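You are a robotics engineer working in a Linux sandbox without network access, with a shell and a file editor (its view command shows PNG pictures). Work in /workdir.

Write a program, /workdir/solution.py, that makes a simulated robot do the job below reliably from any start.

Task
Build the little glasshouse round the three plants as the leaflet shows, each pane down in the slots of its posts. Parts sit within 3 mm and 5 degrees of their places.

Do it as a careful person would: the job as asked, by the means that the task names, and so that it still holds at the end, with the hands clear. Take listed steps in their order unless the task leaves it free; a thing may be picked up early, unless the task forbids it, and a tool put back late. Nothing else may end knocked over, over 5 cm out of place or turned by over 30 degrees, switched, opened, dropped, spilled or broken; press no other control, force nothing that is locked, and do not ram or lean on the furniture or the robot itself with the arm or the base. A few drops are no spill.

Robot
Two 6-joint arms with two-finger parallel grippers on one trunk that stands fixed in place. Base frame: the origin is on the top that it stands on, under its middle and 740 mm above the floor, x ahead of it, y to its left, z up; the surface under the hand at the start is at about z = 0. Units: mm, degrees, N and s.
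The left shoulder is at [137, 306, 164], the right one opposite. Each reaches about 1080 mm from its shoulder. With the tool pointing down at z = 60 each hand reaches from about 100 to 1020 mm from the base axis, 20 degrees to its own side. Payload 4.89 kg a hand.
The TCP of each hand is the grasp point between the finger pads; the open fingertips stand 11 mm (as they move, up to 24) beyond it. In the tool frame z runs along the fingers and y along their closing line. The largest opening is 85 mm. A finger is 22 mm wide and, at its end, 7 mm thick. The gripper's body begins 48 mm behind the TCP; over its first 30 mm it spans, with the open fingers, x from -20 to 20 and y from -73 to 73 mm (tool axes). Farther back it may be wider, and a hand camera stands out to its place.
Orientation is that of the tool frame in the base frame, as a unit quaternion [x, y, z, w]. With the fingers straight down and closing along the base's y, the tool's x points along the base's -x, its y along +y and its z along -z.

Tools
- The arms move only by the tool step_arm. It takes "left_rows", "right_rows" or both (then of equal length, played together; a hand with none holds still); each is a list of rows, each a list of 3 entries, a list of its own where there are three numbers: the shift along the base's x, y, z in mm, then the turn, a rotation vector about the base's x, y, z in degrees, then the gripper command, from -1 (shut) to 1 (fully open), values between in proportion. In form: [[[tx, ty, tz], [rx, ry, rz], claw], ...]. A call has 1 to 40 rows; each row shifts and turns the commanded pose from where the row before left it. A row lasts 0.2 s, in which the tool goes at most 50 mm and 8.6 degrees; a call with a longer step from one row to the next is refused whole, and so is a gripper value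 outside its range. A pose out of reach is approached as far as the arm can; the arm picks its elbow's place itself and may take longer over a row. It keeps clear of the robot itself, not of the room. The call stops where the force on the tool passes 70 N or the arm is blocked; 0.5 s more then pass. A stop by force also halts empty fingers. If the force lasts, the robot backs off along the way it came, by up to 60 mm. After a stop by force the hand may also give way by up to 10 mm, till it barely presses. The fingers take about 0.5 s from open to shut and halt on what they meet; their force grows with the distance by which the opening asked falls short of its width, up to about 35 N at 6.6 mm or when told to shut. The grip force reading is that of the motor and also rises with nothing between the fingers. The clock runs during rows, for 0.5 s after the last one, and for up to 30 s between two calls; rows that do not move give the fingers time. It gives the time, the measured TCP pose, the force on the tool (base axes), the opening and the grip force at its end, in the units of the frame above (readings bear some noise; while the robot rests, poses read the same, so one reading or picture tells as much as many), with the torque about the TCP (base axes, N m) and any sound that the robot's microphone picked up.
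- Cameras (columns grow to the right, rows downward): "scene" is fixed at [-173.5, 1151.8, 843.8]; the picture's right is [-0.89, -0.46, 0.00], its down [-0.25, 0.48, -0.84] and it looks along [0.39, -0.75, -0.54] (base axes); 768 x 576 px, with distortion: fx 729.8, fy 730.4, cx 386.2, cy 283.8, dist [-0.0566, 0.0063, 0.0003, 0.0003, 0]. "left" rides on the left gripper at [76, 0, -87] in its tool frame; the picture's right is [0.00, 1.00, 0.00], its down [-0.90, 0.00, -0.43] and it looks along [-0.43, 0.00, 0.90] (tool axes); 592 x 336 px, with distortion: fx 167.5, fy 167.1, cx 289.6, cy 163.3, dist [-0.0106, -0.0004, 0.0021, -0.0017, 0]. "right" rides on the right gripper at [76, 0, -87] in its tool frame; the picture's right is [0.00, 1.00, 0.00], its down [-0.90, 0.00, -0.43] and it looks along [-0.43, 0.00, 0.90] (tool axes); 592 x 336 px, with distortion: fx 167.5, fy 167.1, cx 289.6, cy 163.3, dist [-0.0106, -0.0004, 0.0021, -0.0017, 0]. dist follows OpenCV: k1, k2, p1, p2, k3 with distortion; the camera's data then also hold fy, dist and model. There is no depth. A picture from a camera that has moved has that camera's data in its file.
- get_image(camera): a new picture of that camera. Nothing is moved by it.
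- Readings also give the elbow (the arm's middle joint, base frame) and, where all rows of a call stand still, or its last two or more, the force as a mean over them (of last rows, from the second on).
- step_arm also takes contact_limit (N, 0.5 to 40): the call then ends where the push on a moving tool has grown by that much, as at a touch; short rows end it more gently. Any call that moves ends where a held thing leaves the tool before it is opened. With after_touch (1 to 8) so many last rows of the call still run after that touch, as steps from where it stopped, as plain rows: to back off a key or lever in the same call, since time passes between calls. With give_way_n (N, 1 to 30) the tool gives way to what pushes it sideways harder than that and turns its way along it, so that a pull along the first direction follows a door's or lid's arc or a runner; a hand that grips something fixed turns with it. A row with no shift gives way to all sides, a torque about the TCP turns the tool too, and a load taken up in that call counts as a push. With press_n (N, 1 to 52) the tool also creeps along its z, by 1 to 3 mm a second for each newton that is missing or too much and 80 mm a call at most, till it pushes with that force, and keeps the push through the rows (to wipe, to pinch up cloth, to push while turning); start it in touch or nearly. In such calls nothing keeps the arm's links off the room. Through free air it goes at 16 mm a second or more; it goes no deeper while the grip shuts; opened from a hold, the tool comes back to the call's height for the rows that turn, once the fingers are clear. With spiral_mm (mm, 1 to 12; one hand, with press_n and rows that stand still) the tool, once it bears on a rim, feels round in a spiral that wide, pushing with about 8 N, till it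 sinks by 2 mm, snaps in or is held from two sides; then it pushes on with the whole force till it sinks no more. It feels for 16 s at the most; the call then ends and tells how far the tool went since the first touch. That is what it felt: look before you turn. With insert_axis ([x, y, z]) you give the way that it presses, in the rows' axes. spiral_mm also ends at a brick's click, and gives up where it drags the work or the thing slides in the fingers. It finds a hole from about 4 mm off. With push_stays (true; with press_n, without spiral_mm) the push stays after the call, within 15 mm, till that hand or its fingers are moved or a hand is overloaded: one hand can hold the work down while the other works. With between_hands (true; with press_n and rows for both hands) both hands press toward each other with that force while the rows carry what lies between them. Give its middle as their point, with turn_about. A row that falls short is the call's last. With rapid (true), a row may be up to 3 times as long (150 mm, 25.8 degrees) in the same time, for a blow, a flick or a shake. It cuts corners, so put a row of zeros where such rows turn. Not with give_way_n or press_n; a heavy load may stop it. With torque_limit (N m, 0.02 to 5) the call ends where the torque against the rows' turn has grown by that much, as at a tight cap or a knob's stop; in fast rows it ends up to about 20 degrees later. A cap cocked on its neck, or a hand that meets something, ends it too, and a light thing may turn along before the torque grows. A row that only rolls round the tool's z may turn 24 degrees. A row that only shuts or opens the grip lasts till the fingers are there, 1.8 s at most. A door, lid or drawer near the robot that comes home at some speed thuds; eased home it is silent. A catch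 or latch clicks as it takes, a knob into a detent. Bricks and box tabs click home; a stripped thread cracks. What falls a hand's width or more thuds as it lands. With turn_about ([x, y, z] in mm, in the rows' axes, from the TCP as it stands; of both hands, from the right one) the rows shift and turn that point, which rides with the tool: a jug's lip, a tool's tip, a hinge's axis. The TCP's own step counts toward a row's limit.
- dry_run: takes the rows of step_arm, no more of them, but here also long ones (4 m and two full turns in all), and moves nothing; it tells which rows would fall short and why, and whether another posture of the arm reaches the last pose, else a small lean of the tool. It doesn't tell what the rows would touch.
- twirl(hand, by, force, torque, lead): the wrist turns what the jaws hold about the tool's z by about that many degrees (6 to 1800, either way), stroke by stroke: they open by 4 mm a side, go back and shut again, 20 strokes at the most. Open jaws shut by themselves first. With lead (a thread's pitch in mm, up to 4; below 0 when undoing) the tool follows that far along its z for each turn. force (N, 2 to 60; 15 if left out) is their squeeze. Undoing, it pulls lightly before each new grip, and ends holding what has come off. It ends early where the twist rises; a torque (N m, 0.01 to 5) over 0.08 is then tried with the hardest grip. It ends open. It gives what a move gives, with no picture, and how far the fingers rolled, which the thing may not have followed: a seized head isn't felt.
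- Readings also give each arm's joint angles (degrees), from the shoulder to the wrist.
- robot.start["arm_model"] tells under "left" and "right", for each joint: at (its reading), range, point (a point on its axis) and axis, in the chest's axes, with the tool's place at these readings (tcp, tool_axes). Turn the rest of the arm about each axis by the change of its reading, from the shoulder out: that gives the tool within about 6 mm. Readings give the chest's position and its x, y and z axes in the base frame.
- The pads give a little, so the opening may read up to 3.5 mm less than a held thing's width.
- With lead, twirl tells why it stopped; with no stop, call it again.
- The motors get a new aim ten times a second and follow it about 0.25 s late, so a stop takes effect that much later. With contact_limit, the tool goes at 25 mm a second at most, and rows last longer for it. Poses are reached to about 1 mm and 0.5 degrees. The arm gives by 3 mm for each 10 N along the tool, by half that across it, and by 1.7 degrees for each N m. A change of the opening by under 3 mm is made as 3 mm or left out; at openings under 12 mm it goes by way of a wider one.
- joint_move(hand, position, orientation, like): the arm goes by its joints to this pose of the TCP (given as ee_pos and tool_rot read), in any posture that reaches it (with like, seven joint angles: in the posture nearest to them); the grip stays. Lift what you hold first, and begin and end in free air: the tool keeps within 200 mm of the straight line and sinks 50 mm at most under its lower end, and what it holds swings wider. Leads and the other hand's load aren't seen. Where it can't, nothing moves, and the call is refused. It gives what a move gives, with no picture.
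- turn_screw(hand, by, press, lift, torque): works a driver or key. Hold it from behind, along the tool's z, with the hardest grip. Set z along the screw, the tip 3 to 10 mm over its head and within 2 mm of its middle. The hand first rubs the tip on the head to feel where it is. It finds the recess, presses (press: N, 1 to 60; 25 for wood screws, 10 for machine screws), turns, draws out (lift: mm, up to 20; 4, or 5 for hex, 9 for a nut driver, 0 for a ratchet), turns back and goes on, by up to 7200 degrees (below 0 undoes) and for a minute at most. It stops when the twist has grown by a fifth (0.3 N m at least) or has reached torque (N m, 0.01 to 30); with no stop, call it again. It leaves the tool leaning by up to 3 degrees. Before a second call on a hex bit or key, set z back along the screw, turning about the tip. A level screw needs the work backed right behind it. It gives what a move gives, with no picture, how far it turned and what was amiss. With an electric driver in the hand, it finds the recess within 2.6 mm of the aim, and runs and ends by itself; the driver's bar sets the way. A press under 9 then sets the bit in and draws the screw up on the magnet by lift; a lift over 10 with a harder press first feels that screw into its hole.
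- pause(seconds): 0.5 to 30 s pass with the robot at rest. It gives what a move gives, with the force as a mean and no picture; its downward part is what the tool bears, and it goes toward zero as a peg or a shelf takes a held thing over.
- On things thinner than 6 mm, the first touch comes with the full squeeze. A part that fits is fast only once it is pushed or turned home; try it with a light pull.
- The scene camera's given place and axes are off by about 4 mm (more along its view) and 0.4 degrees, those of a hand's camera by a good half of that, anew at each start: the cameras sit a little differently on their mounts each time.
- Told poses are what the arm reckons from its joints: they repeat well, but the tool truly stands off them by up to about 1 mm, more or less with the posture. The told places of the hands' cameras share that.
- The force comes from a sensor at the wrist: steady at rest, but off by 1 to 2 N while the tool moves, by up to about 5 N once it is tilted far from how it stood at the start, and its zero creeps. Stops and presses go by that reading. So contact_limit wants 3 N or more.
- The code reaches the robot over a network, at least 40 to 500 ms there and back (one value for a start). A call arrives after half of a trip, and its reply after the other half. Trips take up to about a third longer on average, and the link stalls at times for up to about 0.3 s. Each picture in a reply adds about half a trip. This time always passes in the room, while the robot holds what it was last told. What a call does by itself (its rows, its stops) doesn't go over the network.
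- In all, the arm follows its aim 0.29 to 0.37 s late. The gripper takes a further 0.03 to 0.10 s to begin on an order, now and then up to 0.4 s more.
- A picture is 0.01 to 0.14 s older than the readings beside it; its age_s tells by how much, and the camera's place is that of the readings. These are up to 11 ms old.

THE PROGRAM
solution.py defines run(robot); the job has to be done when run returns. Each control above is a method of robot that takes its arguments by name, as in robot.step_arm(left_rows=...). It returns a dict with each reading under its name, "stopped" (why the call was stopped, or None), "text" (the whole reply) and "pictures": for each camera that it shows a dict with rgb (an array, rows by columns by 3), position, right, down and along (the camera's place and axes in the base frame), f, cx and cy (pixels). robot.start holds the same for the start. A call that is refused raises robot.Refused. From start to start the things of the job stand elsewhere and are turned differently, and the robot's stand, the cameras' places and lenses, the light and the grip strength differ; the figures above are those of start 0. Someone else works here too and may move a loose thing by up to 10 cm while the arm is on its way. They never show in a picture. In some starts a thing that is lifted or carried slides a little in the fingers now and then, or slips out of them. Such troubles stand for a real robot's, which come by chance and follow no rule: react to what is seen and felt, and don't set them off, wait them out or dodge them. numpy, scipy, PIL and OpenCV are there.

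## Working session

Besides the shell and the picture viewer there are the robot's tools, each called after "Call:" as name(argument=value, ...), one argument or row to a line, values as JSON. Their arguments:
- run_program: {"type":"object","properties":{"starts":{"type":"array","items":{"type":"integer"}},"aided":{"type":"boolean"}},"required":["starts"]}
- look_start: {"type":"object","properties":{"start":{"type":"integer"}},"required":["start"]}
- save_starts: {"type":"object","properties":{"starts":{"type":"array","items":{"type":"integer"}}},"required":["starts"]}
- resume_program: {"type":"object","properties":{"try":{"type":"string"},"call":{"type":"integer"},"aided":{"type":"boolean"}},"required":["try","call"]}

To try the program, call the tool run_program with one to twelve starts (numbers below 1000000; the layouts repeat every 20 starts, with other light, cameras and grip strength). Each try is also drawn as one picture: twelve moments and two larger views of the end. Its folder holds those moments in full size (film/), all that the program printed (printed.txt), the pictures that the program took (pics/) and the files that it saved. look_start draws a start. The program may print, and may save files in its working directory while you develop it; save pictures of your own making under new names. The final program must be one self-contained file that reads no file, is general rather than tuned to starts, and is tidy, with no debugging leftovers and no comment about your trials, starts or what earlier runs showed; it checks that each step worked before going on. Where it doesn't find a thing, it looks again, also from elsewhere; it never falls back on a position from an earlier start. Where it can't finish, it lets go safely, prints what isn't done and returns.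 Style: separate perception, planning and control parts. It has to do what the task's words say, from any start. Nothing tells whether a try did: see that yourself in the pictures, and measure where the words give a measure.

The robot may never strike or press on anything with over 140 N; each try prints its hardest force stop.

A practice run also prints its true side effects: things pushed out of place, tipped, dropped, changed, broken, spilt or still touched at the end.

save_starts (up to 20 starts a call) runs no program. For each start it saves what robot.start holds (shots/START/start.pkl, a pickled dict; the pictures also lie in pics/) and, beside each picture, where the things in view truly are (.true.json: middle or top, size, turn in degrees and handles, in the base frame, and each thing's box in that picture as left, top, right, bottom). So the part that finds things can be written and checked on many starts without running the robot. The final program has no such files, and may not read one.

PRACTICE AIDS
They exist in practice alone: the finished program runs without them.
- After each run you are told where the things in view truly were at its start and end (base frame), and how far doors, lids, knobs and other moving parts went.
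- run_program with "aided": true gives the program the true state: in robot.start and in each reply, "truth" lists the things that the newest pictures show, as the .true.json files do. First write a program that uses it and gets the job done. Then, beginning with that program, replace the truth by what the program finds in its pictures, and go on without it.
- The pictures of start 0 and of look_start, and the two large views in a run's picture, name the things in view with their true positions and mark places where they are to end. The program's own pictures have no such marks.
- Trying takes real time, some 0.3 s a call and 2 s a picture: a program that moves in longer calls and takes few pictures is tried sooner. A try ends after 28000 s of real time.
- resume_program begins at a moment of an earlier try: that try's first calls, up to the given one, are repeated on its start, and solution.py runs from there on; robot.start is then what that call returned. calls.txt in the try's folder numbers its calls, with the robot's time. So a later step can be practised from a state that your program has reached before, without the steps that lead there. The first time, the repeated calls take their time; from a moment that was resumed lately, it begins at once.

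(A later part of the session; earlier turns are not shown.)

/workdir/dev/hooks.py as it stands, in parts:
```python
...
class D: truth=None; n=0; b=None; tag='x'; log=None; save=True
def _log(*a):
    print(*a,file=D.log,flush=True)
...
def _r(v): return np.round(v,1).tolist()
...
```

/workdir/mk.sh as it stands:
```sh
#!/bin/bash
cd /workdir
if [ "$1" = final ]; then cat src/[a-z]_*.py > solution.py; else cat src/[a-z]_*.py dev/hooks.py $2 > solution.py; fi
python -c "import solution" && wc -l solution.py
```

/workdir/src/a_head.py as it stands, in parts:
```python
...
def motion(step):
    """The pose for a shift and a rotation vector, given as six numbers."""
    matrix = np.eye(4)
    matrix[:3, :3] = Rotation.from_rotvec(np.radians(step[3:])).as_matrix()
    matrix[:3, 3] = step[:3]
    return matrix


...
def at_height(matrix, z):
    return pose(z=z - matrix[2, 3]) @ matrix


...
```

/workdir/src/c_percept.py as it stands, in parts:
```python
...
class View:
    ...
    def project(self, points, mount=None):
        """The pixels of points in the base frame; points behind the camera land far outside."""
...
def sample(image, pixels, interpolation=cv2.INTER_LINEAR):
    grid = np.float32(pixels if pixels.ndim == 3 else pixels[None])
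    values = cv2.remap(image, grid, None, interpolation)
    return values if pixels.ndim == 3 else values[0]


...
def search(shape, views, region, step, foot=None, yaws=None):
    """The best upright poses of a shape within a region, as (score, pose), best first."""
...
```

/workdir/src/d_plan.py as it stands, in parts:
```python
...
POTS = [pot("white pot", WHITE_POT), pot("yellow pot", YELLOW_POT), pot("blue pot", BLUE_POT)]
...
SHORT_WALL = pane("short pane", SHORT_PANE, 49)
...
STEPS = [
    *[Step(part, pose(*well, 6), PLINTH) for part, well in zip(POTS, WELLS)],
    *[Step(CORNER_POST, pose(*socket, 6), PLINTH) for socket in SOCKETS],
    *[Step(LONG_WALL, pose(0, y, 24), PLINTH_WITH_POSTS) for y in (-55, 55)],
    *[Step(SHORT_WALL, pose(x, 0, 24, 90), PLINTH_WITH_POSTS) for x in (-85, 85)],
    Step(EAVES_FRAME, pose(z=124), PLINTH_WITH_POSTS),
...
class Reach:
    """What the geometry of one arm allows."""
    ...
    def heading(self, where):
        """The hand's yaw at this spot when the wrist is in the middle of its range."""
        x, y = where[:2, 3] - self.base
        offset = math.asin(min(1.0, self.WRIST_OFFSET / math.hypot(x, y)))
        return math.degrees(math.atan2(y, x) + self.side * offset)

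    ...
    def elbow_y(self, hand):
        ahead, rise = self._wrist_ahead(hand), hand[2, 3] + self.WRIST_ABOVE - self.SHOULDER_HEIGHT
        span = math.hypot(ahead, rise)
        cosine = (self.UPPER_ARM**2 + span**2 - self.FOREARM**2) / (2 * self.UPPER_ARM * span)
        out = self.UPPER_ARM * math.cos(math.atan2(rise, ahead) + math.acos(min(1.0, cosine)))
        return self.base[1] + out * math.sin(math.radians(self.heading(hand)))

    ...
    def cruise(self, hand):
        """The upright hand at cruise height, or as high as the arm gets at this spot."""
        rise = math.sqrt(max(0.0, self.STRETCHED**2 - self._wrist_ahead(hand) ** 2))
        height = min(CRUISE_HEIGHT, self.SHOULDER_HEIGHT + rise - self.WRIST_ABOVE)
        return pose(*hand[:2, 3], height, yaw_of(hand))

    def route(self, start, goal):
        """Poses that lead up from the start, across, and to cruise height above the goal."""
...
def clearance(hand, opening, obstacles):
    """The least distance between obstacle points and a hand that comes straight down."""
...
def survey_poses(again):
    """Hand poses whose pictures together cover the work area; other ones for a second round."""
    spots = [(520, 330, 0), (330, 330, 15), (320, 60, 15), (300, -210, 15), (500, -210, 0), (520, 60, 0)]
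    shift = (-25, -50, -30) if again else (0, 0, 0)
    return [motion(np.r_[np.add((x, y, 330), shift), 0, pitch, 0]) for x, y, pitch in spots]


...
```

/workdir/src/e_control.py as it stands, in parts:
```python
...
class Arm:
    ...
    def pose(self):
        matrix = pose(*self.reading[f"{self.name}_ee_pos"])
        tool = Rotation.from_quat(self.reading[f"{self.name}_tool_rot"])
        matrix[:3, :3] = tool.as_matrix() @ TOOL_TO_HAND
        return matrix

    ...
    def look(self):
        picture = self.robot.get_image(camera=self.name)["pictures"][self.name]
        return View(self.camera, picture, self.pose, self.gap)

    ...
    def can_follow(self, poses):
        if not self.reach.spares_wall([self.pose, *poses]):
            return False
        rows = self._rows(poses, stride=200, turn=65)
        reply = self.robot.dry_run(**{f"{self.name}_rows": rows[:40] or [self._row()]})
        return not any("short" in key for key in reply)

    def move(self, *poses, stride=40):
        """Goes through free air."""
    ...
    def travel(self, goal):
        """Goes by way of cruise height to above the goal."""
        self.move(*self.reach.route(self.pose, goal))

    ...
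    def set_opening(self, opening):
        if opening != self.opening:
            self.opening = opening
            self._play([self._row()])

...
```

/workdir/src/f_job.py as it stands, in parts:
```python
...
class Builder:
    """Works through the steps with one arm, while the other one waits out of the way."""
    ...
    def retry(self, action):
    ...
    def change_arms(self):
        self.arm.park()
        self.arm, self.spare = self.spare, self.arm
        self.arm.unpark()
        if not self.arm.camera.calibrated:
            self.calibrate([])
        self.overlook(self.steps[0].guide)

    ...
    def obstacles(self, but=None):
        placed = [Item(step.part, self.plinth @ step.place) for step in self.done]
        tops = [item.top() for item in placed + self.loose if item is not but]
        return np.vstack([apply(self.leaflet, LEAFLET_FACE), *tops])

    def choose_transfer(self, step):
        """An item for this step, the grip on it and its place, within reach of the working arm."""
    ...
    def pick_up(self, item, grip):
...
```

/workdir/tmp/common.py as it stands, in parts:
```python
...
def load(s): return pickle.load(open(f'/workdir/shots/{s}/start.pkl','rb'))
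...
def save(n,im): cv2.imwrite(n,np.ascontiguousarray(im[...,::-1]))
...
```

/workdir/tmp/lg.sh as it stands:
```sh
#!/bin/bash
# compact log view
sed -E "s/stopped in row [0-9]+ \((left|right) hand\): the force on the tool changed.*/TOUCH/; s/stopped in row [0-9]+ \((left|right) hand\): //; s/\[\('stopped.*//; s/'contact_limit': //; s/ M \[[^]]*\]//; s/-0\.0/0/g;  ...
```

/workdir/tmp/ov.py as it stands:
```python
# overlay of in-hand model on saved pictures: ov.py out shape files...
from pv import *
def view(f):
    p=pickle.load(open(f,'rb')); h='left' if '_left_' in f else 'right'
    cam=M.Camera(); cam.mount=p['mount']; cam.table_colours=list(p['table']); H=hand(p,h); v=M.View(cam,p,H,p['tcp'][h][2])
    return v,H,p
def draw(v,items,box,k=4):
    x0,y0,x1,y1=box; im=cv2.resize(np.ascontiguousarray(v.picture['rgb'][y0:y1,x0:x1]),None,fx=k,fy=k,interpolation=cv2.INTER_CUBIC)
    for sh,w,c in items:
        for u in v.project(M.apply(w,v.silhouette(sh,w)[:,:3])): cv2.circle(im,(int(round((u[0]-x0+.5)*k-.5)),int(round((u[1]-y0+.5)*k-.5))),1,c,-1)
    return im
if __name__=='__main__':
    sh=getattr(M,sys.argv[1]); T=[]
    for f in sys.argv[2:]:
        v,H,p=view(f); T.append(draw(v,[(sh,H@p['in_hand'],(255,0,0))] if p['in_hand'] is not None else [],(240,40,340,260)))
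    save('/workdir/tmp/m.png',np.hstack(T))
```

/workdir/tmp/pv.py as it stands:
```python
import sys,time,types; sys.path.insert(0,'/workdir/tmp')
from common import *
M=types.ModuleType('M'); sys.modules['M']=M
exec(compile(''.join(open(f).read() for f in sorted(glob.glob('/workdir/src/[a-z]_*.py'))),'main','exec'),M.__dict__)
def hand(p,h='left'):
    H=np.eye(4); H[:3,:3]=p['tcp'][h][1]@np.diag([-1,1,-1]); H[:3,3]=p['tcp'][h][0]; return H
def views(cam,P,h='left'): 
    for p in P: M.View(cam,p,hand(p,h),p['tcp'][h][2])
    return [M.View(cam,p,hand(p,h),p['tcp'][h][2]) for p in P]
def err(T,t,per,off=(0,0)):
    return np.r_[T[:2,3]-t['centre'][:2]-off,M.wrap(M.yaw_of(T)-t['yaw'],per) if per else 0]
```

```bash
cd /workdir; python - <<'E'
import glob,pickle,numpy as np
for d in ['019_start79','019_start41','016_start54','015_start56']:
    last={}
    for f in sorted(glob.glob(f'runs/{d}/x*.pkl')):
        p=pickle.load(open(f,'rb'))
        for t in p['truth'] or []:
            if 'holder' in t['name'] or 'plinth' in t['name'] or 'leaflet' in t['name']:
                c=np.array(t['centre'][:2])
                if t['name'] in last and np.linalg.norm(c-last[t['name']][0])>1.5: print(d,t['name'],last[t['name']][0],'->',c,last[t['name']][1],f.split('/')[-1],[(u['centre'],u['tilt']) for u in p['truth'] if 'pane' in u['name'] and u['tilt']])
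                last[t['name']]=(c,f.split('/')[-1])
E
tmp/lg.sh 019_start79 | grep -A42 -m1 "STEP 7" | grep -v "plinth\|fit done\|fit held"
```

```text
019_start79 pane holder [366. 186.] -> [368. 186.] x048_left_07sight.pkl x049_left_07grip.pkl [([429.0, 181.0, 56.0], 1), ([390.0, 184.0, 56.0], 3), ([350.0, 187.0, 56.0], 3), ([310.0, 190.0, 56.0], 3)]
019_start79 pane holder [368. 186.] -> [371. 185.] x053_left_08sight.pkl x054_left_08grip.pkl [([392.0, 184.0, 56.0], 1), ([355.0, 187.0, 55.0], 5), ([315.0, 190.0, 55.0], 5)]
019_start79 pane holder [371. 185.] -> [379. 185.] x058_left_09sight.pkl x059_left_09grip.pkl [([361.0, 186.0, 56.0], 2)]
019_start79 pane holder [379. 185.] -> [382. 184.] x063_left_10sight.pkl x064_left_10grip.pkl []
019_start41 pane holder [308. 228.] -> [312. 229.] x051_left_07sight.pkl x052_left_07grip.pkl [([373.0, 246.0, 55.0], 5), ([296.0, 225.0, 55.0], 5), ([257.0, 214.0, 55.0], 5)]
019_start41 pane holder [312. 229.] -> [320. 232.] x056_left_08sight.pkl x057_left_08grip.pkl []
016_start54 pane holder [284. 379.] -> [287. 381.] x046_left_07sight.pkl x047_left_07grip.pkl []
016_start54 pane holder [287. 381.] -> [295. 385.] x055_left_08sight.pkl x056_left_08grip.pkl [([280.0, 377.0, 55.0], 5), ([245.0, 359.0, 55.0], 5)]
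016_start54 pane holder [295. 385.] -> [303. 389.] x060_left_09sight.pkl x061_left_09grip.pkl []
015_start56 pane holder [257. 317.] -> [260. 317.] x042_left_07sight.pkl x043_left_07grip.pkl [([281.0, 316.0, 56.0], 1)]
STEP 7 long pane left t 403.4
  sight moved 2.8 err [1.8 0.5 0]
  sight moved 0.4 err [2.0 0.7 -0.1]
  fit grip agree 1.00 [-0.2 0.6 0 0 0 -0.1]
  AIM long pane err [1.1 0.3 0] 0.3 tilt 0 in_hand [-0.2 0.2 -90 0 0 -0.1]
    call l t 444.6 {5} [264.7 -43.1 164.1] F [-0.1 -0.3 -1.2] gap 4.0  
    call l t 450.8 {5} [265.2 -43.1 113.9] F [-0.2 -1.1 0] gap 4.0 TOUCH
  DONE long pane true [0.9 0 0] 0.0 tilt 0
STEP 8 long pane left t 457.0
  sight moved 3.8 err [2.9 0.5 -0.1]
  sight moved 0.6 err [3.4 0.1 -0.1]
  fit grip agree 1.00 [0 0.4 0 0 0 -0.1]
  AIM long pane err [0.6 -0.5 0.7] 0.7 tilt 0 in_hand [0 0.3 -90 0 0 -0.1]
    call l t 497.0 {5} [375.4 -46.3 164.2] F [0.2 0.2 -1.5] gap 4.0  
    call l t 503.3 {5} [375.6 -46.3 113.4] F [-0.9 -0.2 -0.2] gap 4.0 TOUCH
  DONE long pane true [0.1 0 0] 0.0 tilt 0
STEP 9 short pane left t 509.4
  sight moved 10.4 err [4.1 -1.3 -0.1]
  sight moved 1.0 err [4.7 -0.6 -0.2]
  fit grip agree 1.00 [-0.3 0.3 0 0 0 -0.1]
  AIM short pane err [-0.9 0.6 -0.2] 0.2 tilt 0 in_hand [-0.3 0.4 -90 0 0 -0.1]
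    call l t 549.3 {5} [322.4 40.3 164.6] F [-0.5 0 -0.5] gap 4.0  
    call l t 555.4 {5} [323.1 40.3 113.8] F [-0.3 0.1 0] gap 4.0 TOUCH
  DONE short pane true [0.1 -0.9 0] 1.0 tilt 0
STEP 10 short pane left t 562.1
  sight moved 13.7 err [1.5 0.2 -0.3]
  sight moved 1.0 err [2.0 -0.2 0.1]
  fit grip agree 1.00 [0.2 0.2 0 0 0 -0.2]
  AIM short pane err [0.1 -0.1 0.6] 0.1 tilt 0 in_hand [0.2 0.4 -90 0 0 -0.3]
```

```bash
cd /workdir; cat > dev/skip.py <<'E'

def _build(b):
    b.retry(b.clear_the_way); b.retry(b.survey)
    b.steps=b.steps[9:]
    for dx in (0,6,12):
        for i in b.loose:
            if i.part is SHORT_WALL and dx: i.pose=pose(x=6)@i.pose
        for k in (0,1):
            _log('TRY',dx,k,b.arm.name,[_r(i.pose[:2,3]) for i in b.loose if i.part is SHORT_WALL])
            try: _log('  ok',b.choose_transfer(b.steps[k])[0].pose[:2,3],b.arm.name)
            except Setback as e: _log('  ',e)
_ss=Reach.spares_shoulder
def _s(r,*a):
    v=_ss(r,*a)
    if not v: _log('    shoulder',r.side)
    return v
Reach.spares_shoulder=_s
Builder.build=_build
E
./mk.sh dev dev/skip.py
```

```text
1389 solution.py
```

Call:
run_program(
  starts=[76],
  aided=true,
)

```text
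start 76: the program ran to its end; ended at 172 s after 89 calls; force stops 0; side effects: none; picture: runs/020_start76/film.png
truly, at the start (base frame, mm): slate plinth middle [193.0, 52.0, 12.0], turned 80.0 degrees; small maroon houseleek middle [406.0, 153.0, 31.0], turned -65.0 degrees; small spiky haworthia middle [399.0, 28.0, 33.0], turned -163.0 degrees; small red-tipped echeveria middle [576.0, 271.0, 29.0], turned -52.0 degrees; corner post middle [385.0, 377.0, 70.0], turned -87.0 degrees; corner post middle [388.0, 327.0, 70.0], turned -87.0 degrees; corner post middle [391.0, 277.0, 70.0], turned -87.0 degrees; corner post middle [393.0, 227.0, 70.0], turned -87.0 degrees; long pane middle [319.0, 315.0, 56.0], turned -93.0 degrees; long pane middle [279.0, 317.0, 56.0], turned -93.0 degrees; short pane middle [239.0, 318.0, 56.0], turned -93.0 degrees; short pane middle [199.0, 320.0, 56.0], turned -93.0 degrees; eaves frame middle [195.0, -234.0, 8.0], turned 60.0 degrees; gabled roof middle [447.0, -186.0, 39.0], turned -94.0 degrees; glasshouse leaflet middle [636.0, -30.0, 133.0], turned -90.0 degrees; potted ball-shaped echeveria middle [667.0, 475.0, 42.0], turned -88.0 degrees
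truly, at the end (base frame, mm): slate plinth middle [193.0, 52.0, 12.0], turned 80.0 degrees; small maroon houseleek middle [406.0, 153.0, 31.0], turned -65.0 degrees; small spiky haworthia middle [399.0, 28.0, 33.0], turned -163.0 degrees; small red-tipped echeveria middle [576.0, 271.0, 29.0], turned -52.0 degrees; corner post middle [385.0, 377.0, 70.0], turned -87.0 degrees; corner post middle [388.0, 327.0, 70.0], turned -87.0 degrees; corner post middle [391.0, 277.0, 70.0], turned -87.0 degrees; corner post middle [393.0, 227.0, 70.0], turned -87.0 degrees; long pane middle [319.0, 315.0, 56.0], turned -93.0 degrees; long pane middle [279.0, 317.0, 56.0], turned -93.0 degrees; short pane middle [239.0, 318.0, 56.0], turned -93.0 degrees; short pane middle [199.0, 320.0, 56.0], turned -93.0 degrees; eaves frame middle [195.0, -234.0, 8.0], turned 60.0 degrees; gabled roof middle [447.0, -186.0, 39.0], turned -94.0 degrees; pane holder middle [257.0, 317.0, 11.0], turned -93.0 degrees; corner post holder middle [389.0, 302.0, 11.0], turned -87.0 degrees
The glasshouse is built.
```

```bash
cd /workdir; tmp/lg.sh 020_start76 170 | uniq -c | head -50
```

```text
      1   cal left [-1.2 -1.4 0.5 -0.1 0.1 0] plinth [193.1 52.6] 80 err [0.1 0.6 -0.3]
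      1   survey [('roof' [446.0 -182.0]) ('eaves ' [194.0 -232.0]) ('white ' [406.0 154.0]) ('yellow' [398.0 28.0]) ('blue p' [576.0 270]) ('long p' [282.0 320]) ('long p' [322.
      1 TRY 0 0 left [[200 322.0] [240 320]]
      1     dry 16 [('left hand would fall short' "row 8 9 (row 8: the arm would meet the robot's body; short by 143.0 mm and 0.0 degrees; another posture of the arm reaches the 
      1     dry 17 [('left hand would fall short' "row 9 10 (row 9: the arm would meet the robot's body; short by 143.0 mm and 0.0 degrees; another posture of the arm reaches the
      1     dry 19 [('left hand would fall short' "row 8 9 (row 8: the arm would meet the robot's body; short by 143.0 mm and 0.0 degrees; another posture of the arm reaches the 
      1     dry 17 [('left hand would fall short' "row 9 10 (row 9: the arm would meet the robot's body; short by 143.0 mm and 0.0 degrees; another posture of the arm reaches the
      1   CHANGE ARMS
      1   cal right [-2.0 -0.8 -0.6 0 0.1 0.2] plinth [193.2 52.0] 80 err [0.2 0 -0.1]
      1   plinth x True [0.4 -0.4 0.1] err [0.7 0.3 -0.1]
      1    neither arm reaches the short pane
      1 TRY 0 1 right [[200 322.0] [240 320]]
      1   ok [200. 322.] right
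      1 TRY 6 0 right [[206.0 322.0] [246.0 320]]
      1   CHANGE ARMS
      1   plinth x True [-0.1 0.6 -0.3] err [0 0.3 -0.3]
      2     dry 15 [('left hand would fall short' "row 7 8 (row 7: the arm would meet the robot's body; short by 136.0 mm and 0.0 degrees; another posture of the arm reaches the 
      1     dry 18 [('left hand would fall short' "row 7 8 (row 7: the arm would meet the robot's body; short by 136.0 mm and 0.0 degrees; another posture of the arm reaches the 
      1     dry 15 [('left hand would fall short' "row 7 8 (row 7: the arm would meet the robot's body; short by 136.0 mm and 0.0 degrees; another posture of the arm reaches the 
      1    neither arm reaches the short pane
      1 TRY 6 1 left [[206.0 322.0] [246.0 320]]
      2     dry 15 [('left hand would fall short' "row 7 8 (row 7: the arm would meet the robot's body; short by 136.0 mm and 0.0 degrees; another posture of the arm reaches the 
      1     dry 18 [('left hand would fall short' "row 7 8 (row 7: the arm would meet the robot's body; short by 136.0 mm and 0.0 degrees; another posture of the arm reaches the 
      1     dry 15 [('left hand would fall short' "row 7 8 (row 7: the arm would meet the robot's body; short by 136.0 mm and 0.0 degrees; another posture of the arm reaches the 
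      1   CHANGE ARMS
      1   plinth x True [-0.6 -0.2 0.2] err [0.1 -0.4 -0.1]
      1   ok [206. 322.] right
      1 TRY 12 0 right [[212.0 322.0] [252.0 320]]
      1   CHANGE ARMS
      1   plinth x True [1.0 0.3 -0.1] err [0 0.7 -0.2]
      1     dry 15 [('left hand would fall short' "row 7 8 (row 7: the arm would meet the robot's body; short by 128.0 mm and 0.0 degrees; another posture of the arm reaches the 
      1     dry 15 [('left hand would fall short' "row 7 8 (row 7: the arm would meet the robot's body; short by 127.0 mm and 0.0 degrees; another posture of the arm reaches the 
      1     dry 18 [('left hand would fall short' "row 7 8 (row 7: the arm would meet the robot's body; short by 128.0 mm and 0.0 degrees; another posture of the arm reaches the 
      1     dry 15 [('left hand would fall short' "row 7 8 (row 7: the arm would meet the robot's body; short by 127.0 mm and 0.0 degrees; another posture of the arm reaches the 
      1    neither arm reaches the short pane
      1 TRY 12 1 left [[212.0 322.0] [252.0 320]]
      1     dry 15 [('left hand would fall short' "row 7 8 (row 7: the arm would meet the robot's body; short by 128.0 mm and 0.0 degrees; another posture of the arm reaches the 
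      1     dry 15 [('left hand would fall short' "row 7 8 (row 7: the arm would meet the robot's body; short by 127.0 mm and 0.0 degrees; another posture of the arm reaches the 
      1     dry 18 [('left hand would fall short' "row 7 8 (row 7: the arm would meet the robot's body; short by 128.0 mm and 0.0 degrees; another posture of the arm reaches the 
      1     dry 15 [('left hand would fall short' "row 7 8 (row 7: the arm would meet the robot's body; short by 127.0 mm and 0.0 degrees; another posture of the arm reaches the 
      1   CHANGE ARMS
      1   plinth x True [-0.7 -0.2 0.1] err [0.1 0 -0.1]
      1   ok [212. 322.] right
      1 END t 171.6 cpu 16 pictures 19 elbow -450.0
```

```bash
cd /workdir; grep -n "leant" runs/015_start54/log.txt | cut -c1-330 | head -4; cd tmp; cat > t19.py <<'E'
from ov import *
R=M.Reach(-1)
import re
for l in open('/workdir/runs/015_start54/log.txt'):
    if 'leant' in l:
        p=eval(re.search(r'\} (\[[^]]*\])',l).group(1)); print(p,R.elbow_y(M.pose(*p)))
T=[]
for d in sorted(glob.glob('/workdir/runs/015_start*')):
    V=[view(f)[0] for f in sorted(glob.glob(d+'/x00[34]*'))]
    xs,ys=np.arange(100,700,5.),np.arange(-800,-400,5.)
    P=np.stack([*np.meshgrid(xs,ys),np.zeros((len(ys),len(xs)))],-1)
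    v=V[0]; im=M.sample(v.image,v.project(P))
    T.append(np.clip(im*170,0,255).astype(np.uint8))
    g=np.median(im.mean(2),axis=1); k=np.argmax(np.diff(g)); print(d[-2:],ys[k]+2.5,np.round(g[[max(k-10,0),k-3,k+3]],2))
save('m.png',cv2.resize(np.vstack([np.hstack(T[:6]),np.hstack(T[6:])]),None,fx=2,fy=2))
E
python t19.py
```

```text
135:    call r t 701.4 {} [270.8, -120.0, 262.8] F [-0.7, -0.7, -0.3] M [0.1, -0.09, 0.0] gap 85.2 stopped in row 12 (right hand): the arm was blocked (forearm on something outside); the co [('the right forearm leant on something, up to 148 N', ''), ('hardest press of base, trunk or arm so far', '132 N'), ('stops so far', 1), ('
138:    call r t 702.9 {} [271.0, -120.3, 262.9] F [0.2, -0.7, -0.4] M [0.11, 0.02, 0.0] gap 85.2 stopped in row 3 (right hand): the arm was blocked (forearm on something outside); the com [('the right forearm leant on something, up to 62 N', ''), ('hardest press of base, trunk or arm so far', '132 N'), ('stops so far', 2), ('st
141:    call r t 704.3 {} [270.3, -120.4, 263.2] F [0.1, 0.2, -0.8] M [-0.03, 0.01, 0.01] gap 85.2 stopped in row 3 (right hand): the arm was blocked (forearm on something outside); the com [('the right forearm leant on something, up to 61 N', ''), ('hardest press of base, trunk or arm so far', '132 N'), ('stops so far', 3), ('s
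144:    call r t 705.7 {} [270.0, -120.6, 262.9] F [0.2, -0.2, -1.0] M [0.05, 0.02, 0.01] gap 85.2 stopped in row 3 (right hand): the arm was blocked (forearm on something outside); the com [('the right forearm leant on something, up to 76 N', ''), ('hardest press of base, trunk or arm so far', '132 N'), ('stops so far', 4), ('s
[270.8, -120.0, 262.8] -500.8073041066172
[271.0, -120.3, 262.9] -500.76932922200615
[270.3, -120.4, 263.2] -501.20827581520837
[270.0, -120.6, 262.9] -501.3930369140617
[269.4, -121.0, 262.0] -501.7360581993521
[269.2, -120.9, 262.0] -501.82695451455095
[270.0, -120.9, 262.5] -501.42220671430755
[269.7, -120.8, 262.1] -501.53378018585704
48 -547.5 [0.64 0.55 0.63]
49 -652.5 [0.69 0.65 0.68]
50 -607.5 [1.   0.79 0.87]
51 -602.5 [0.91 0.77 0.82]
52 -437.5 [0.8  0.74 0.8 ]
53 -602.5 [0.95 0.8  0.82]
54 -502.5 [0.82 0.67 0.76]
55 -502.5 [0.8  0.63 0.73]
56 -552.5 [0.68 0.55 0.64]
57 -592.5 [0.81 0.67 0.74]
58 -517.5 [0.66 0.52 0.54]
59 -652.5 [0.91 0.79 0.81]
```

View /workdir/tmp/m.png

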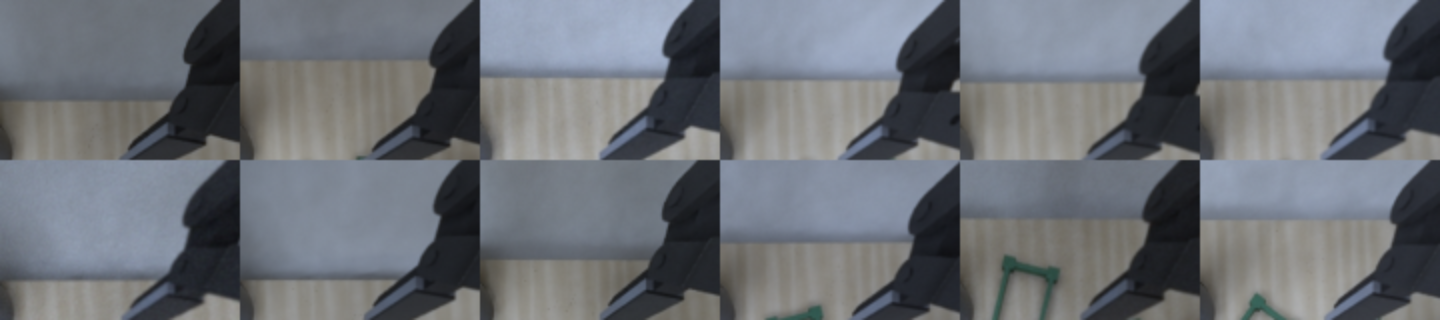

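```bash
cd /workdir; cat > dev/topple.py <<'E'

def _build(b):
    rng=np.random.default_rng(int(abs(b.arm.reading['left_ee_pos'][0])*10+abs(b.arm.reading['right_ee_pos'][1])*10))
    b.retry(b.clear_the_way); b.retry(b.survey); arm=b.arm
    for step in [STEPS[k] for k in (0,1,2,3,4)]:
        try:
            b.steps=[step]+list(STEPS)
            item,grip,place=b.choose_transfer(step); arm=b.arm
            b.pick_up(item,grip)
            h=arm.pose
            if step.part in POTS:
                arm.move(at_height(h,110)); yaw=arm.reach.heading(h)+rng.uniform(-150,150)
                arm.move(*arm.reach.route(arm.pose,pose(*h[:2,3],0,yaw)))
                g=pose(*h[:2,3],120,yaw)@motion([0,0,0,0,-50,0])
                if arm.can_follow([g]): arm.move(g)
            else:
                arm.move(at_height(h,262)); a=rng.uniform(0,6.3); r=rng.uniform(15,40)
                arm.move(pose(r*np.cos(a),r*np.sin(a))@arm.pose@motion([0,0,0,0,rng.uniform(-6,6),0]))
            b.load=None; arm.set_opening(70); arm.move(arm.reach.cruise(arm.pose))
        except Setback as e: print(e)
    b.steps=list(STEPS); seen={}
    if b.arm.name!='left': b.change_arms()
    arm=b.arm; arm.set_opening(85)
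    for k in (0,1):
        D.tag='fall%d'%k
        for h in survey_poses(k):
            if arm.pose[2,3]<290: arm.travel(h)
            arm.move(h); arm.look()
            for t in D.truth:
                if t['tilt']>20: seen[tuple(t['centre'])]=t
    for n,t in enumerate(seen.values()):
        print(t['name'],t['centre'],t['tilt'])
        D.tag='near%d'%n; h=pose(*t['centre'][:2]); h=h@pose(yaw=arm.reach.heading(h)+rng.uniform(-150,150))
        if t['centre'][0]<620 and arm.can_follow(arm.reach.route(arm.pose,h)):
            arm.travel(h); arm.look()
            if clearance(at_height(h,150),85,b.obstacles())>10: arm.move(at_height(h,150)); arm.look()
Builder.build=_build
E
./mk.sh dev dev/topple.py
```

```text
1408 solution.py
```

Call:
run_program(
  starts=[100,104,107,110,111,115],
  aided=true,
)

```text
start 100: the program ran to its end; ended at 278 s after 169 calls; force stops 0; side effects: none; picture: runs/021_start100/film.png
truly, at the start (base frame, mm): slate plinth middle [213.0, 101.0, 12.0], turned -67.0 degrees; small maroon houseleek middle [422.0, 75.0, 31.0], turned -149.0 degrees; small spiky haworthia middle [516.0, 135.0, 33.0], turned -52.0 degrees; small red-tipped echeveria middle [492.0, 219.0, 29.0], turned -31.0 degrees; corner post middle [498.0, 451.0, 70.0], turned -90.0 degrees; corner post middle [499.0, 401.0, 70.0], turned -90.0 degrees; corner post middle [499.0, 351.0, 70.0], turned -90.0 degrees; corner post middle [499.0, 301.0, 70.0], turned -90.0 degrees; long pane middle [423.0, 369.0, 56.0], turned -93.0 degrees; long pane middle [383.0, 371.0, 56.0], turned -93.0 degrees; short pane middle [343.0, 373.0, 56.0], turned -93.0 degrees; short pane middle [303.0, 375.0, 56.0], turned -93.0 degrees;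 eaves frame middle [248.0, -245.0, 8.0], turned 46.0 degrees; gabled roof middle [496.0, -188.0, 39.0], turned -94.0 degrees; corner post holder middle [499.0, 376.0, 11.0], turned -90.0 degrees; glasshouse leaflet middle [687.0, 1.0, 133.0], turned -90.0 degrees
truly, at the end (base frame, mm): slate plinth middle [213.0, 101.0, 12.0], turned -67.0 degrees; small maroon houseleek middle [423.0, 62.0, 21.0], turned 162.0 degrees; small spiky haworthia middle [562.0, 241.0, 21.0], turned -13.0 degrees; small red-tipped echeveria middle [563.0, 576.0, 21.0], turned -33.0 degrees; corner post middle [456.0, 405.0, 27.0], turned 0.0 degrees; corner post middle [499.0, 401.0, 70.0], turned -89.0 degrees; corner post middle [499.0, 351.0, 70.0], turned -89.0 degrees; corner post middle [499.0, 301.0, 70.0], turned -90.0 degrees; long pane middle [417.0, 369.0, 55.0], turned -93.0 degrees; long pane middle [383.0, 371.0, 56.0], turned -93.0 degrees; short pane middle [343.0, 373.0, 56.0], turned -93.0 degrees; short pane middle [303.0, 375.0, 56.0], turned -93.0 degrees; eaves frame middle [248.0, -245.0, 8.0], turned 46.0 degrees; gabled roof middle [496.0, -188.0, 39.0], turned -94.0 degrees; corner post holder middle [499.0, 376.0, 11.0], turned -90.0 degrees; pane holder middle [361.0, 372.0, 11.0], turned -93.0 degrees
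the left arm fell short of its goal
the left arm fell short of its goal
small maroon houseleek [423.0, 62.0, 21.0] 82
small spiky haworthia [562.0, 241.0, 21.0] 82
small red-tipped echeveria [563.0, 576.0, 21.0] 82
corner post [456.0, 405.0, 27.0] 94
The glasshouse is built.

start 104: the program ran to its end; ended at 264 s after 179 calls; force stops 0; side effects: none; picture: runs/021_start104/film.png
truly, at the start (base frame, mm): slate plinth middle [274.0, -60.0, 12.0], turned -124.0 degrees; small maroon houseleek middle [454.0, -130.0, 31.0], turned 105.0 degrees; small spiky haworthia middle [489.0, -6.0, 33.0], turned -77.0 degrees; small red-tipped echeveria middle [469.0, 95.0, 29.0], turned 71.0 degrees; corner post middle [505.0, 353.0, 70.0], turned -91.0 degrees; corner post middle [505.0, 303.0, 70.0], turned -91.0 degrees; corner post middle [504.0, 253.0, 70.0], turned -91.0 degrees; corner post middle [504.0, 203.0, 70.0], turned -91.0 degrees; long pane middle [349.0, 287.0, 56.0], turned -65.0 degrees; long pane middle [313.0, 270.0, 56.0], turned -65.0 degrees; short pane middle [276.0, 253.0, 56.0], turned -65.0 degrees; short pane middle [240.0, 236.0, 56.0], turned -65.0 degrees; eaves frame middle [260.0, -330.0, 8.0], turned 138.0 degrees; gabled roof middle [498.0, -292.0, 39.0], turned -86.0 degrees; glasshouse leaflet middle [683.0, -173.0, 133.0], turned -90.0 degrees; corner post holder middle [505.0, 278.0, 11.0], turned -91.0 degrees
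truly, at the end (base frame, mm): slate plinth middle [274.0, -60.0, 12.0], turned -124.0 degrees; small maroon houseleek middle [453.0, -130.0, 21.0], turned 90.0 degrees; small spiky haworthia middle [452.0, 19.0, 21.0], turned 16.0 degrees; small red-tipped echeveria middle [478.0, 97.0, 21.0], turned -85.0 degrees; corner post middle [506.0, 352.0, 70.0], turned -90.0 degrees; corner post middle [413.0, 297.0, 22.0], turned 25.0 degrees; corner post middle [505.0, 252.0, 70.0], turned -91.0 degrees; corner post middle [494.0, 231.0, 85.0], turned -93.0 degrees; long pane middle [350.0, 288.0, 55.0], turned -65.0 degrees; long pane middle [312.0, 270.0, 56.0], turned -65.0 degrees; short pane middle [276.0, 253.0, 56.0], turned -65.0 degrees; short pane middle [240.0, 236.0, 56.0], turned -65.0 degrees; eaves frame middle [260.0, -330.0, 8.0], turned 138.0 degrees; gabled roof middle [498.0, -292.0, 39.0], turned -86.0 degrees; corner post holder middle [505.0, 277.0, 11.0], turned -90.0 degrees; pane holder middle [292.0, 260.0, 11.0], turned -65.0 degrees
small maroon houseleek [453.0, -130.0, 21.0] 82
small spiky haworthia [452.0, 19.0, 21.0] 82
small red-tipped echeveria [478.0, 97.0, 21.0] 82
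corner post [413.0, 297.0, 22.0] 80
The glasshouse is built.

start 107: the program ran to its end; ended at 316 s after 197 calls; force stops 0; side effects: none; picture: runs/021_start107/film.png
truly, at the start (base frame, mm): slate plinth middle [239.0, 46.0, 12.0], turned 6.0 degrees; small maroon houseleek middle [557.0, 188.0, 31.0], turned 130.0 degrees; small spiky haworthia middle [511.0, 355.0, 33.0], turned 109.0 degrees; small red-tipped echeveria middle [445.0, 3.0, 29.0], turned -23.0 degrees; corner post middle [481.0, 273.0, 70.0], turned -92.0 degrees; corner post middle [479.0, 223.0, 70.0], turned -92.0 degrees; corner post middle [477.0, 173.0, 70.0], turned -92.0 degrees; corner post middle [475.0, 123.0, 70.0], turned -92.0 degrees; long pane middle [409.0, 260.0, 56.0], turned -94.0 degrees; long pane middle [370.0, 263.0, 56.0], turned -94.0 degrees; short pane middle [330.0, 266.0, 56.0], turned -94.0 degrees; short pane middle [290.0, 269.0, 56.0], turned -94.0 degrees; eaves frame middle [171.0, -222.0, 8.0], turned 173.0 degrees; gabled roof middle [486.0, -165.0, 39.0], turned -105.0 degrees; potted ball-shaped echeveria middle [717.0, 425.0, 42.0], turned -88.0 degrees; potted yellow-green haworthia middle [732.0, 330.0, 39.0], turned -81.0 degrees
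truly, at the end (base frame, mm): slate plinth middle [239.0, 46.0, 12.0], turned 6.0 degrees; small maroon houseleek middle [536.0, 184.0, 21.0], turned 74.0 degrees; small spiky haworthia middle [522.0, 344.0, 21.0], turned 37.0 degrees; small red-tipped echeveria middle [444.0, 1.0, 21.0], turned 2.0 degrees; corner post middle [481.0, 272.0, 70.0], turned -92.0 degrees; corner post middle [463.0, 191.0, 77.0], turned -90.0 degrees; corner post middle [468.0, 153.0, 77.0], turned -151.0 degrees; corner post middle [475.0, 115.0, 71.0], turned -92.0 degrees; long pane middle [409.0, 260.0, 56.0], turned -94.0 degrees; long pane middle [370.0, 263.0, 56.0], turned -94.0 degrees; short pane middle [330.0, 266.0, 56.0], turned -94.0 degrees; short pane middle [290.0, 269.0, 56.0], turned -94.0 degrees; eaves frame middle [171.0, -222.0, 8.0], turned 173.0 degrees; gabled roof middle [486.0, -165.0, 39.0], turned -105.0 degrees; corner post holder middle [478.0, 198.0, 11.0], turned -92.0 degrees; pane holder middle [347.0, 265.0, 11.0], turned -94.0 degrees
small maroon houseleek [536.0, 184.0, 21.0] 82
small spiky haworthia [522.0, 344.0, 21.0] 82
small red-tipped echeveria [444.0, 1.0, 21.0] 82
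corner post [463.0, 191.0, 77.0] 39
corner post [468.0, 153.0, 77.0] 29
The glasshouse is built.

start 110: the program ran to its end; ended at 303 s after 188 calls; force stops 0; side effects: none; picture: runs/021_start110/film.png
truly, at the start (base frame, mm): slate plinth middle [231.0, 15.0, 12.0], turned -172.0 degrees; small maroon houseleek middle [489.0, -89.0, 31.0], turned -58.0 degrees; small spiky haworthia middle [393.0, 139.0, 33.0], turned 12.0 degrees; small red-tipped echeveria middle [391.0, -47.0, 29.0], turned -173.0 degrees; corner post middle [549.0, 343.0, 70.0], turned -97.0 degrees; corner post middle [543.0, 293.0, 70.0], turned -97.0 degrees; corner post middle [537.0, 243.0, 70.0], turned -97.0 degrees; corner post middle [531.0, 194.0, 70.0], turned -97.0 degrees; long pane middle [402.0, 281.0, 56.0], turned -97.0 degrees; long pane middle [363.0, 286.0, 56.0], turned -97.0 degrees; short pane middle [323.0, 291.0, 56.0], turned -97.0 degrees; short pane middle [283.0, 296.0, 56.0], turned -97.0 degrees; eaves frame middle [221.0, -213.0, 8.0], turned 104.0 degrees; gabled roof middle [491.0, -254.0, 39.0], turned -92.0 degrees; glasshouse leaflet middle [682.0, -84.0, 133.0], turned -89.0 degrees; potted ball-shaped echeveria middle [717.0, 425.0, 42.0], turned -88.0 degrees
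truly, at the end (base frame, mm): slate plinth middle [231.0, 15.0, 12.0], turned -172.0 degrees; small maroon houseleek middle [463.0, -67.0, 21.0], turned 53.0 degrees; small spiky haworthia middle [464.0, 264.0, 21.0], turned -46.0 degrees; small red-tipped echeveria middle [378.0, -22.0, 21.0], turned 133.0 degrees; corner post middle [548.0, 343.0, 70.0], turned -97.0 degrees; corner post middle [543.0, 300.0, 71.0], turned -97.0 degrees; corner post middle [525.0, 258.0, 80.0], turned -84.0 degrees; corner post middle [515.0, 189.0, 85.0], turned -96.0 degrees; long pane middle [402.0, 281.0, 56.0], turned -97.0 degrees; long pane middle [363.0, 286.0, 56.0], turned -97.0 degrees; short pane middle [323.0, 291.0, 56.0], turned -97.0 degrees; short pane middle [283.0, 296.0, 56.0], turned -97.0 degrees; eaves frame middle [221.0, -213.0, 8.0], turned 104.0 degrees; gabled roof middle [491.0, -254.0, 39.0], turned -92.0 degrees; corner post holder middle [540.0, 268.0, 11.0], turned -97.0 degrees; potted yellow-green haworthia middle [732.0, 330.0, 39.0], turned -81.0 degrees
small maroon houseleek [463.0, -67.0, 21.0] 82
small spiky haworthia [464.0, 264.0, 21.0] 82
small red-tipped echeveria [378.0, -22.0, 21.0] 82
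corner post [525.0, 258.0, 80.0] 30
The glasshouse is built.

start 111: the program ran to its end; ended at 277 s after 163 calls; force stops 0; side effects: case plant1 was dropped, not set down; case post3 was dropped, not set down; case post2 was dropped, not set down; picture: runs/021_start111/film.png
truly, at the start (base frame, mm): slate plinth middle [348.0, 7.0, 12.0], turned -95.0 degrees; small maroon houseleek middle [494.0, -130.0, 31.0], turned -90.0 degrees; small spiky haworthia middle [197.0, 52.0, 33.0], turned 34.0 degrees; small red-tipped echeveria middle [477.0, -47.0, 29.0], turned 75.0 degrees; corner post middle [545.0, 354.0, 70.0], turned -97.0 degrees; corner post middle [539.0, 304.0, 70.0], turned -97.0 degrees; corner post middle [533.0, 255.0, 70.0], turned -97.0 degrees; corner post middle [527.0, 205.0, 70.0], turned -97.0 degrees; long pane middle [359.0, 281.0, 56.0], turned -77.0 degrees; long pane middle [320.0, 273.0, 56.0], turned -77.0 degrees; short pane middle [281.0, 264.0, 56.0], turned -77.0 degrees; short pane middle [242.0, 255.0, 56.0], turned -77.0 degrees; eaves frame middle [269.0, -279.0, 8.0], turned -29.0 degrees; gabled roof middle [496.0, -284.0, 39.0], turned -88.0 degrees; glasshouse leaflet middle [686.0, -80.0, 133.0], turned -90.0 degrees; corner post holder middle [536.0, 279.0, 11.0], turned -97.0 degrees
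truly, at the end (base frame, mm): slate plinth middle [348.0, 7.0, 12.0], turned -95.0 degrees; small maroon houseleek middle [504.0, -133.0, 21.0], turned -82.0 degrees; small spiky haworthia middle [175.0, 56.0, 21.0], turned -89.0 degrees; small red-tipped echeveria middle [527.0, 29.0, 29.0], turned 77.0 degrees; corner post middle [546.0, 354.0, 70.0], turned -97.0 degrees; corner post middle [539.0, 304.0, 70.0], turned -97.0 degrees; corner post middle [565.0, 180.0, 28.0], turned 173.0 degrees; corner post middle [519.0, 227.0, 85.0], turned -99.0 degrees; long pane middle [359.0, 281.0, 56.0], turned -77.0 degrees; long pane middle [320.0, 273.0, 56.0], turned -77.0 degrees; short pane middle [281.0, 264.0, 56.0], turned -77.0 degrees; short pane middle [242.0, 255.0, 56.0], turned -77.0 degrees; eaves frame middle [269.0, -279.0, 8.0], turned -29.0 degrees; gabled roof middle [496.0, -284.0, 39.0], turned -88.0 degrees; corner post holder middle [536.0, 279.0, 11.0], turned -97.0 degrees; potted yellow-green haworthia middle [732.0, 330.0, 39.0], turned -81.0 degrees
the blue pot has been moved
small maroon houseleek [504.0, -133.0, 21.0] 82
small spiky haworthia [175.0, 56.0, 21.0] 82
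corner post [565.0, 180.0, 28.0] 107
The glasshouse is built.

start 115: the program ran to its end; ended at 268 s after 155 calls; force stops 0; side effects: case plant1 was dropped, not set down; case post3 was dropped, not set down; case post1 was dropped, not set down; picture: runs/021_start115/film.png
truly, at the start (base frame, mm): slate plinth middle [238.0, 92.0, 12.0], turned 61.0 degrees; small maroon houseleek middle [402.0, 174.0, 31.0], turned -29.0 degrees; small spiky haworthia middle [591.0, 355.0, 33.0], turned -179.0 degrees; small red-tipped echeveria middle [452.0, 94.0, 29.0], turned -170.0 degrees; corner post middle [497.0, 425.0, 70.0], turned -90.0 degrees; corner post middle [497.0, 375.0, 70.0], turned -90.0 degrees; corner post middle [497.0, 325.0, 70.0], turned -90.0 degrees; corner post middle [497.0, 275.0, 70.0], turned -90.0 degrees; long pane middle [433.0, 367.0, 56.0], turned -98.0 degrees; long pane middle [394.0, 372.0, 56.0], turned -98.0 degrees; short pane middle [354.0, 377.0, 56.0], turned -98.0 degrees; short pane middle [314.0, 383.0, 56.0], turned -98.0 degrees; eaves frame middle [203.0, -238.0, 8.0], turned -147.0 degrees; gabled roof middle [502.0, -195.0, 39.0], turned -92.0 degrees; glasshouse leaflet middle [685.0, 25.0, 133.0], turned -90.0 degrees; potted ball-shaped echeveria middle [717.0, 525.0, 42.0], turned -88.0 degrees
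truly, at the end (base frame, mm): slate plinth middle [238.0, 92.0, 12.0], turned 61.0 degrees; small maroon houseleek middle [327.0, 25.0, 21.0], turned -11.0 degrees; small spiky haworthia middle [414.0, 70.0, 33.0], turned -6.0 degrees; small red-tipped echeveria middle [455.0, 95.0, 29.0], turned -170.0 degrees; corner post middle [497.0, 425.0, 70.0], turned -90.0 degrees; corner post middle [484.0, 353.0, 85.0], turned -90.0 degrees; corner post middle [497.0, 325.0, 70.0], turned -90.0 degrees; corner post middle [592.0, 313.0, 10.0], turned -72.0 degrees; long pane middle [433.0, 367.0, 56.0], turned -98.0 degrees; long pane middle [394.0, 372.0, 56.0], turned -98.0 degrees; short pane middle [354.0, 377.0, 56.0], turned -98.0 degrees; short pane middle [314.0, 383.0, 56.0], turned -98.0 degrees; eaves frame middle [203.0, -238.0, 8.0], turned -147.0 degrees; gabled roof middle [502.0, -195.0, 39.0], turned -92.0 degrees; corner post holder middle [497.0, 350.0, 11.0], turned -90.0 degrees; potted yellow-green haworthia middle [732.0, 430.0, 39.0], turned -81.0 degrees
the left arm was stopped in row 8 (left hand): the arm was blocked; the commanded pose is now the measured one
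the fingers met something on their way to the blue pot
small maroon houseleek [327.0, 25.0, 21.0] 82
corner post [592.0, 313.0, 10.0] 90
The glasshouse is built.
```

```bash
cd /workdir/tmp; cat > t20.py <<'E'
from ov import *
T=[]
for f in sorted(glob.glob('/workdir/runs/021*/x*near*.pkl')):
    v,H,p=view(f)
    L=[t for t in p['truth'] if t['tilt']>20 and np.hypot(*(H[:2,3]-t['centre'][:2]))<5]
    if not L or H[2,3]>200: continue
    t=L[0]; c=t['centre']
    u,w=np.meshgrid(np.arange(-80,80,.8),np.arange(80,-80,-.8))
    P=np.stack([u+c[0],w+c[1],u*0+c[2]+(10 if 'post' in t['name'] else 0)],-1)
    im=np.ascontiguousarray(M.sample(p['rgb'],v.project(P),cv2.INTER_CUBIC)); cv2.putText(im,f[23:26]+' '+f.split('/')[-1][:4]+' %d'%t['tilt'],(2,12),0,.4,(255,0,0),1); T.append(im)
print(t)
while len(T)%6: T.append(T[0]*0)
save('m.png',np.vstack([np.hstack(T[i:i+6]) for i in range(0,len(T),6)]))
E
python t20.py
```

```text
{'name': 'corner post', 'centre': [592.0, 313.0, 10.0], 'size': [20.0, 20.0, 126.0], 'yaw': -72.0, 'tilt': 90, 'foot_top_z': [0.0, 20.0]}
```

View /workdir/tmp/m.png

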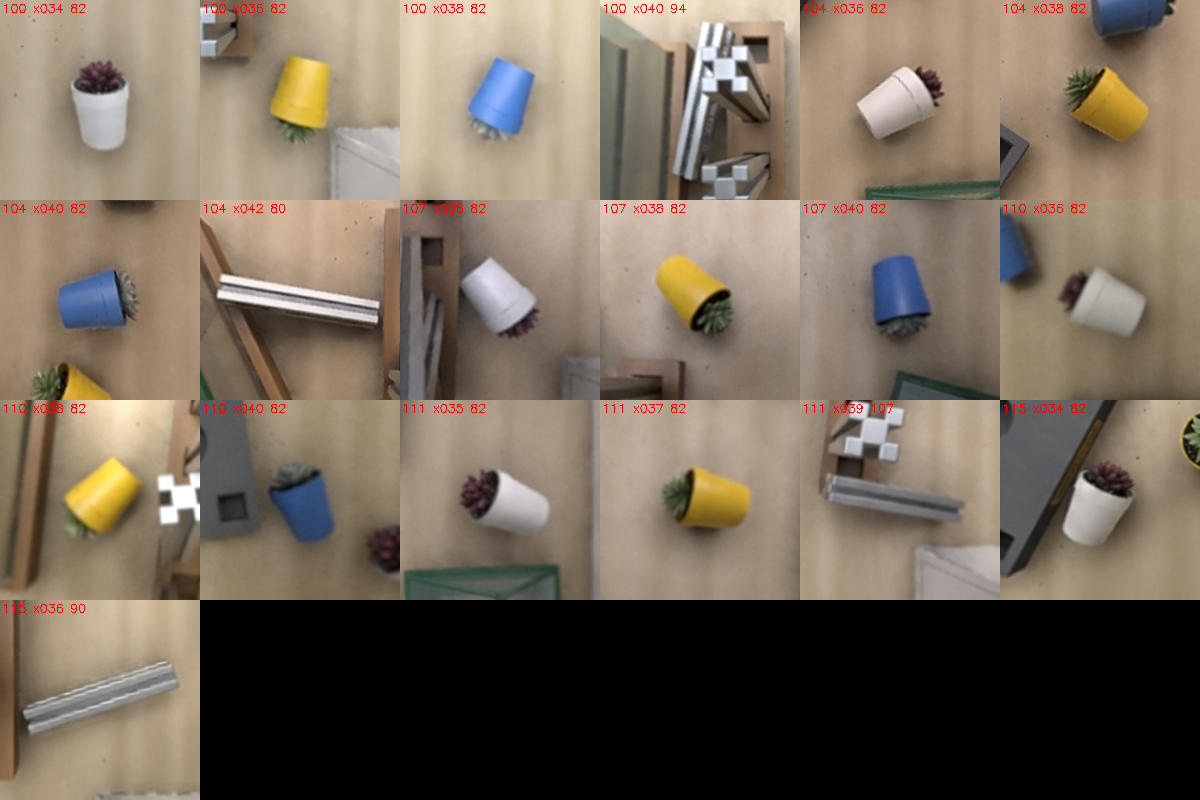

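```bash
cd /workdir/tmp; cat > t21.py <<'E'
from ov import *
T=[]
for f in ['115/x036','104/x042','111/x039']:
    f=glob.glob('/workdir/runs/021_start'+f+'*')[0]
    v,H,p=view(f)
    t=[t for t in p['truth'] if t['tilt']>20 and 'post' in t['name']][0]
    u=v.project(np.array([t['centre']]))[0].astype(int)
    T.append(cv2.resize(np.ascontiguousarray(p['rgb'][max(u[1]-55,0):max(u[1]-55,0)+110,u[0]-55:u[0]+55]),None,fx=4,fy=4,interpolation=cv2.INTER_CUBIC))
save('m.png',np.hstack(T))
E
python t21.py
```

```text
(no output)
```

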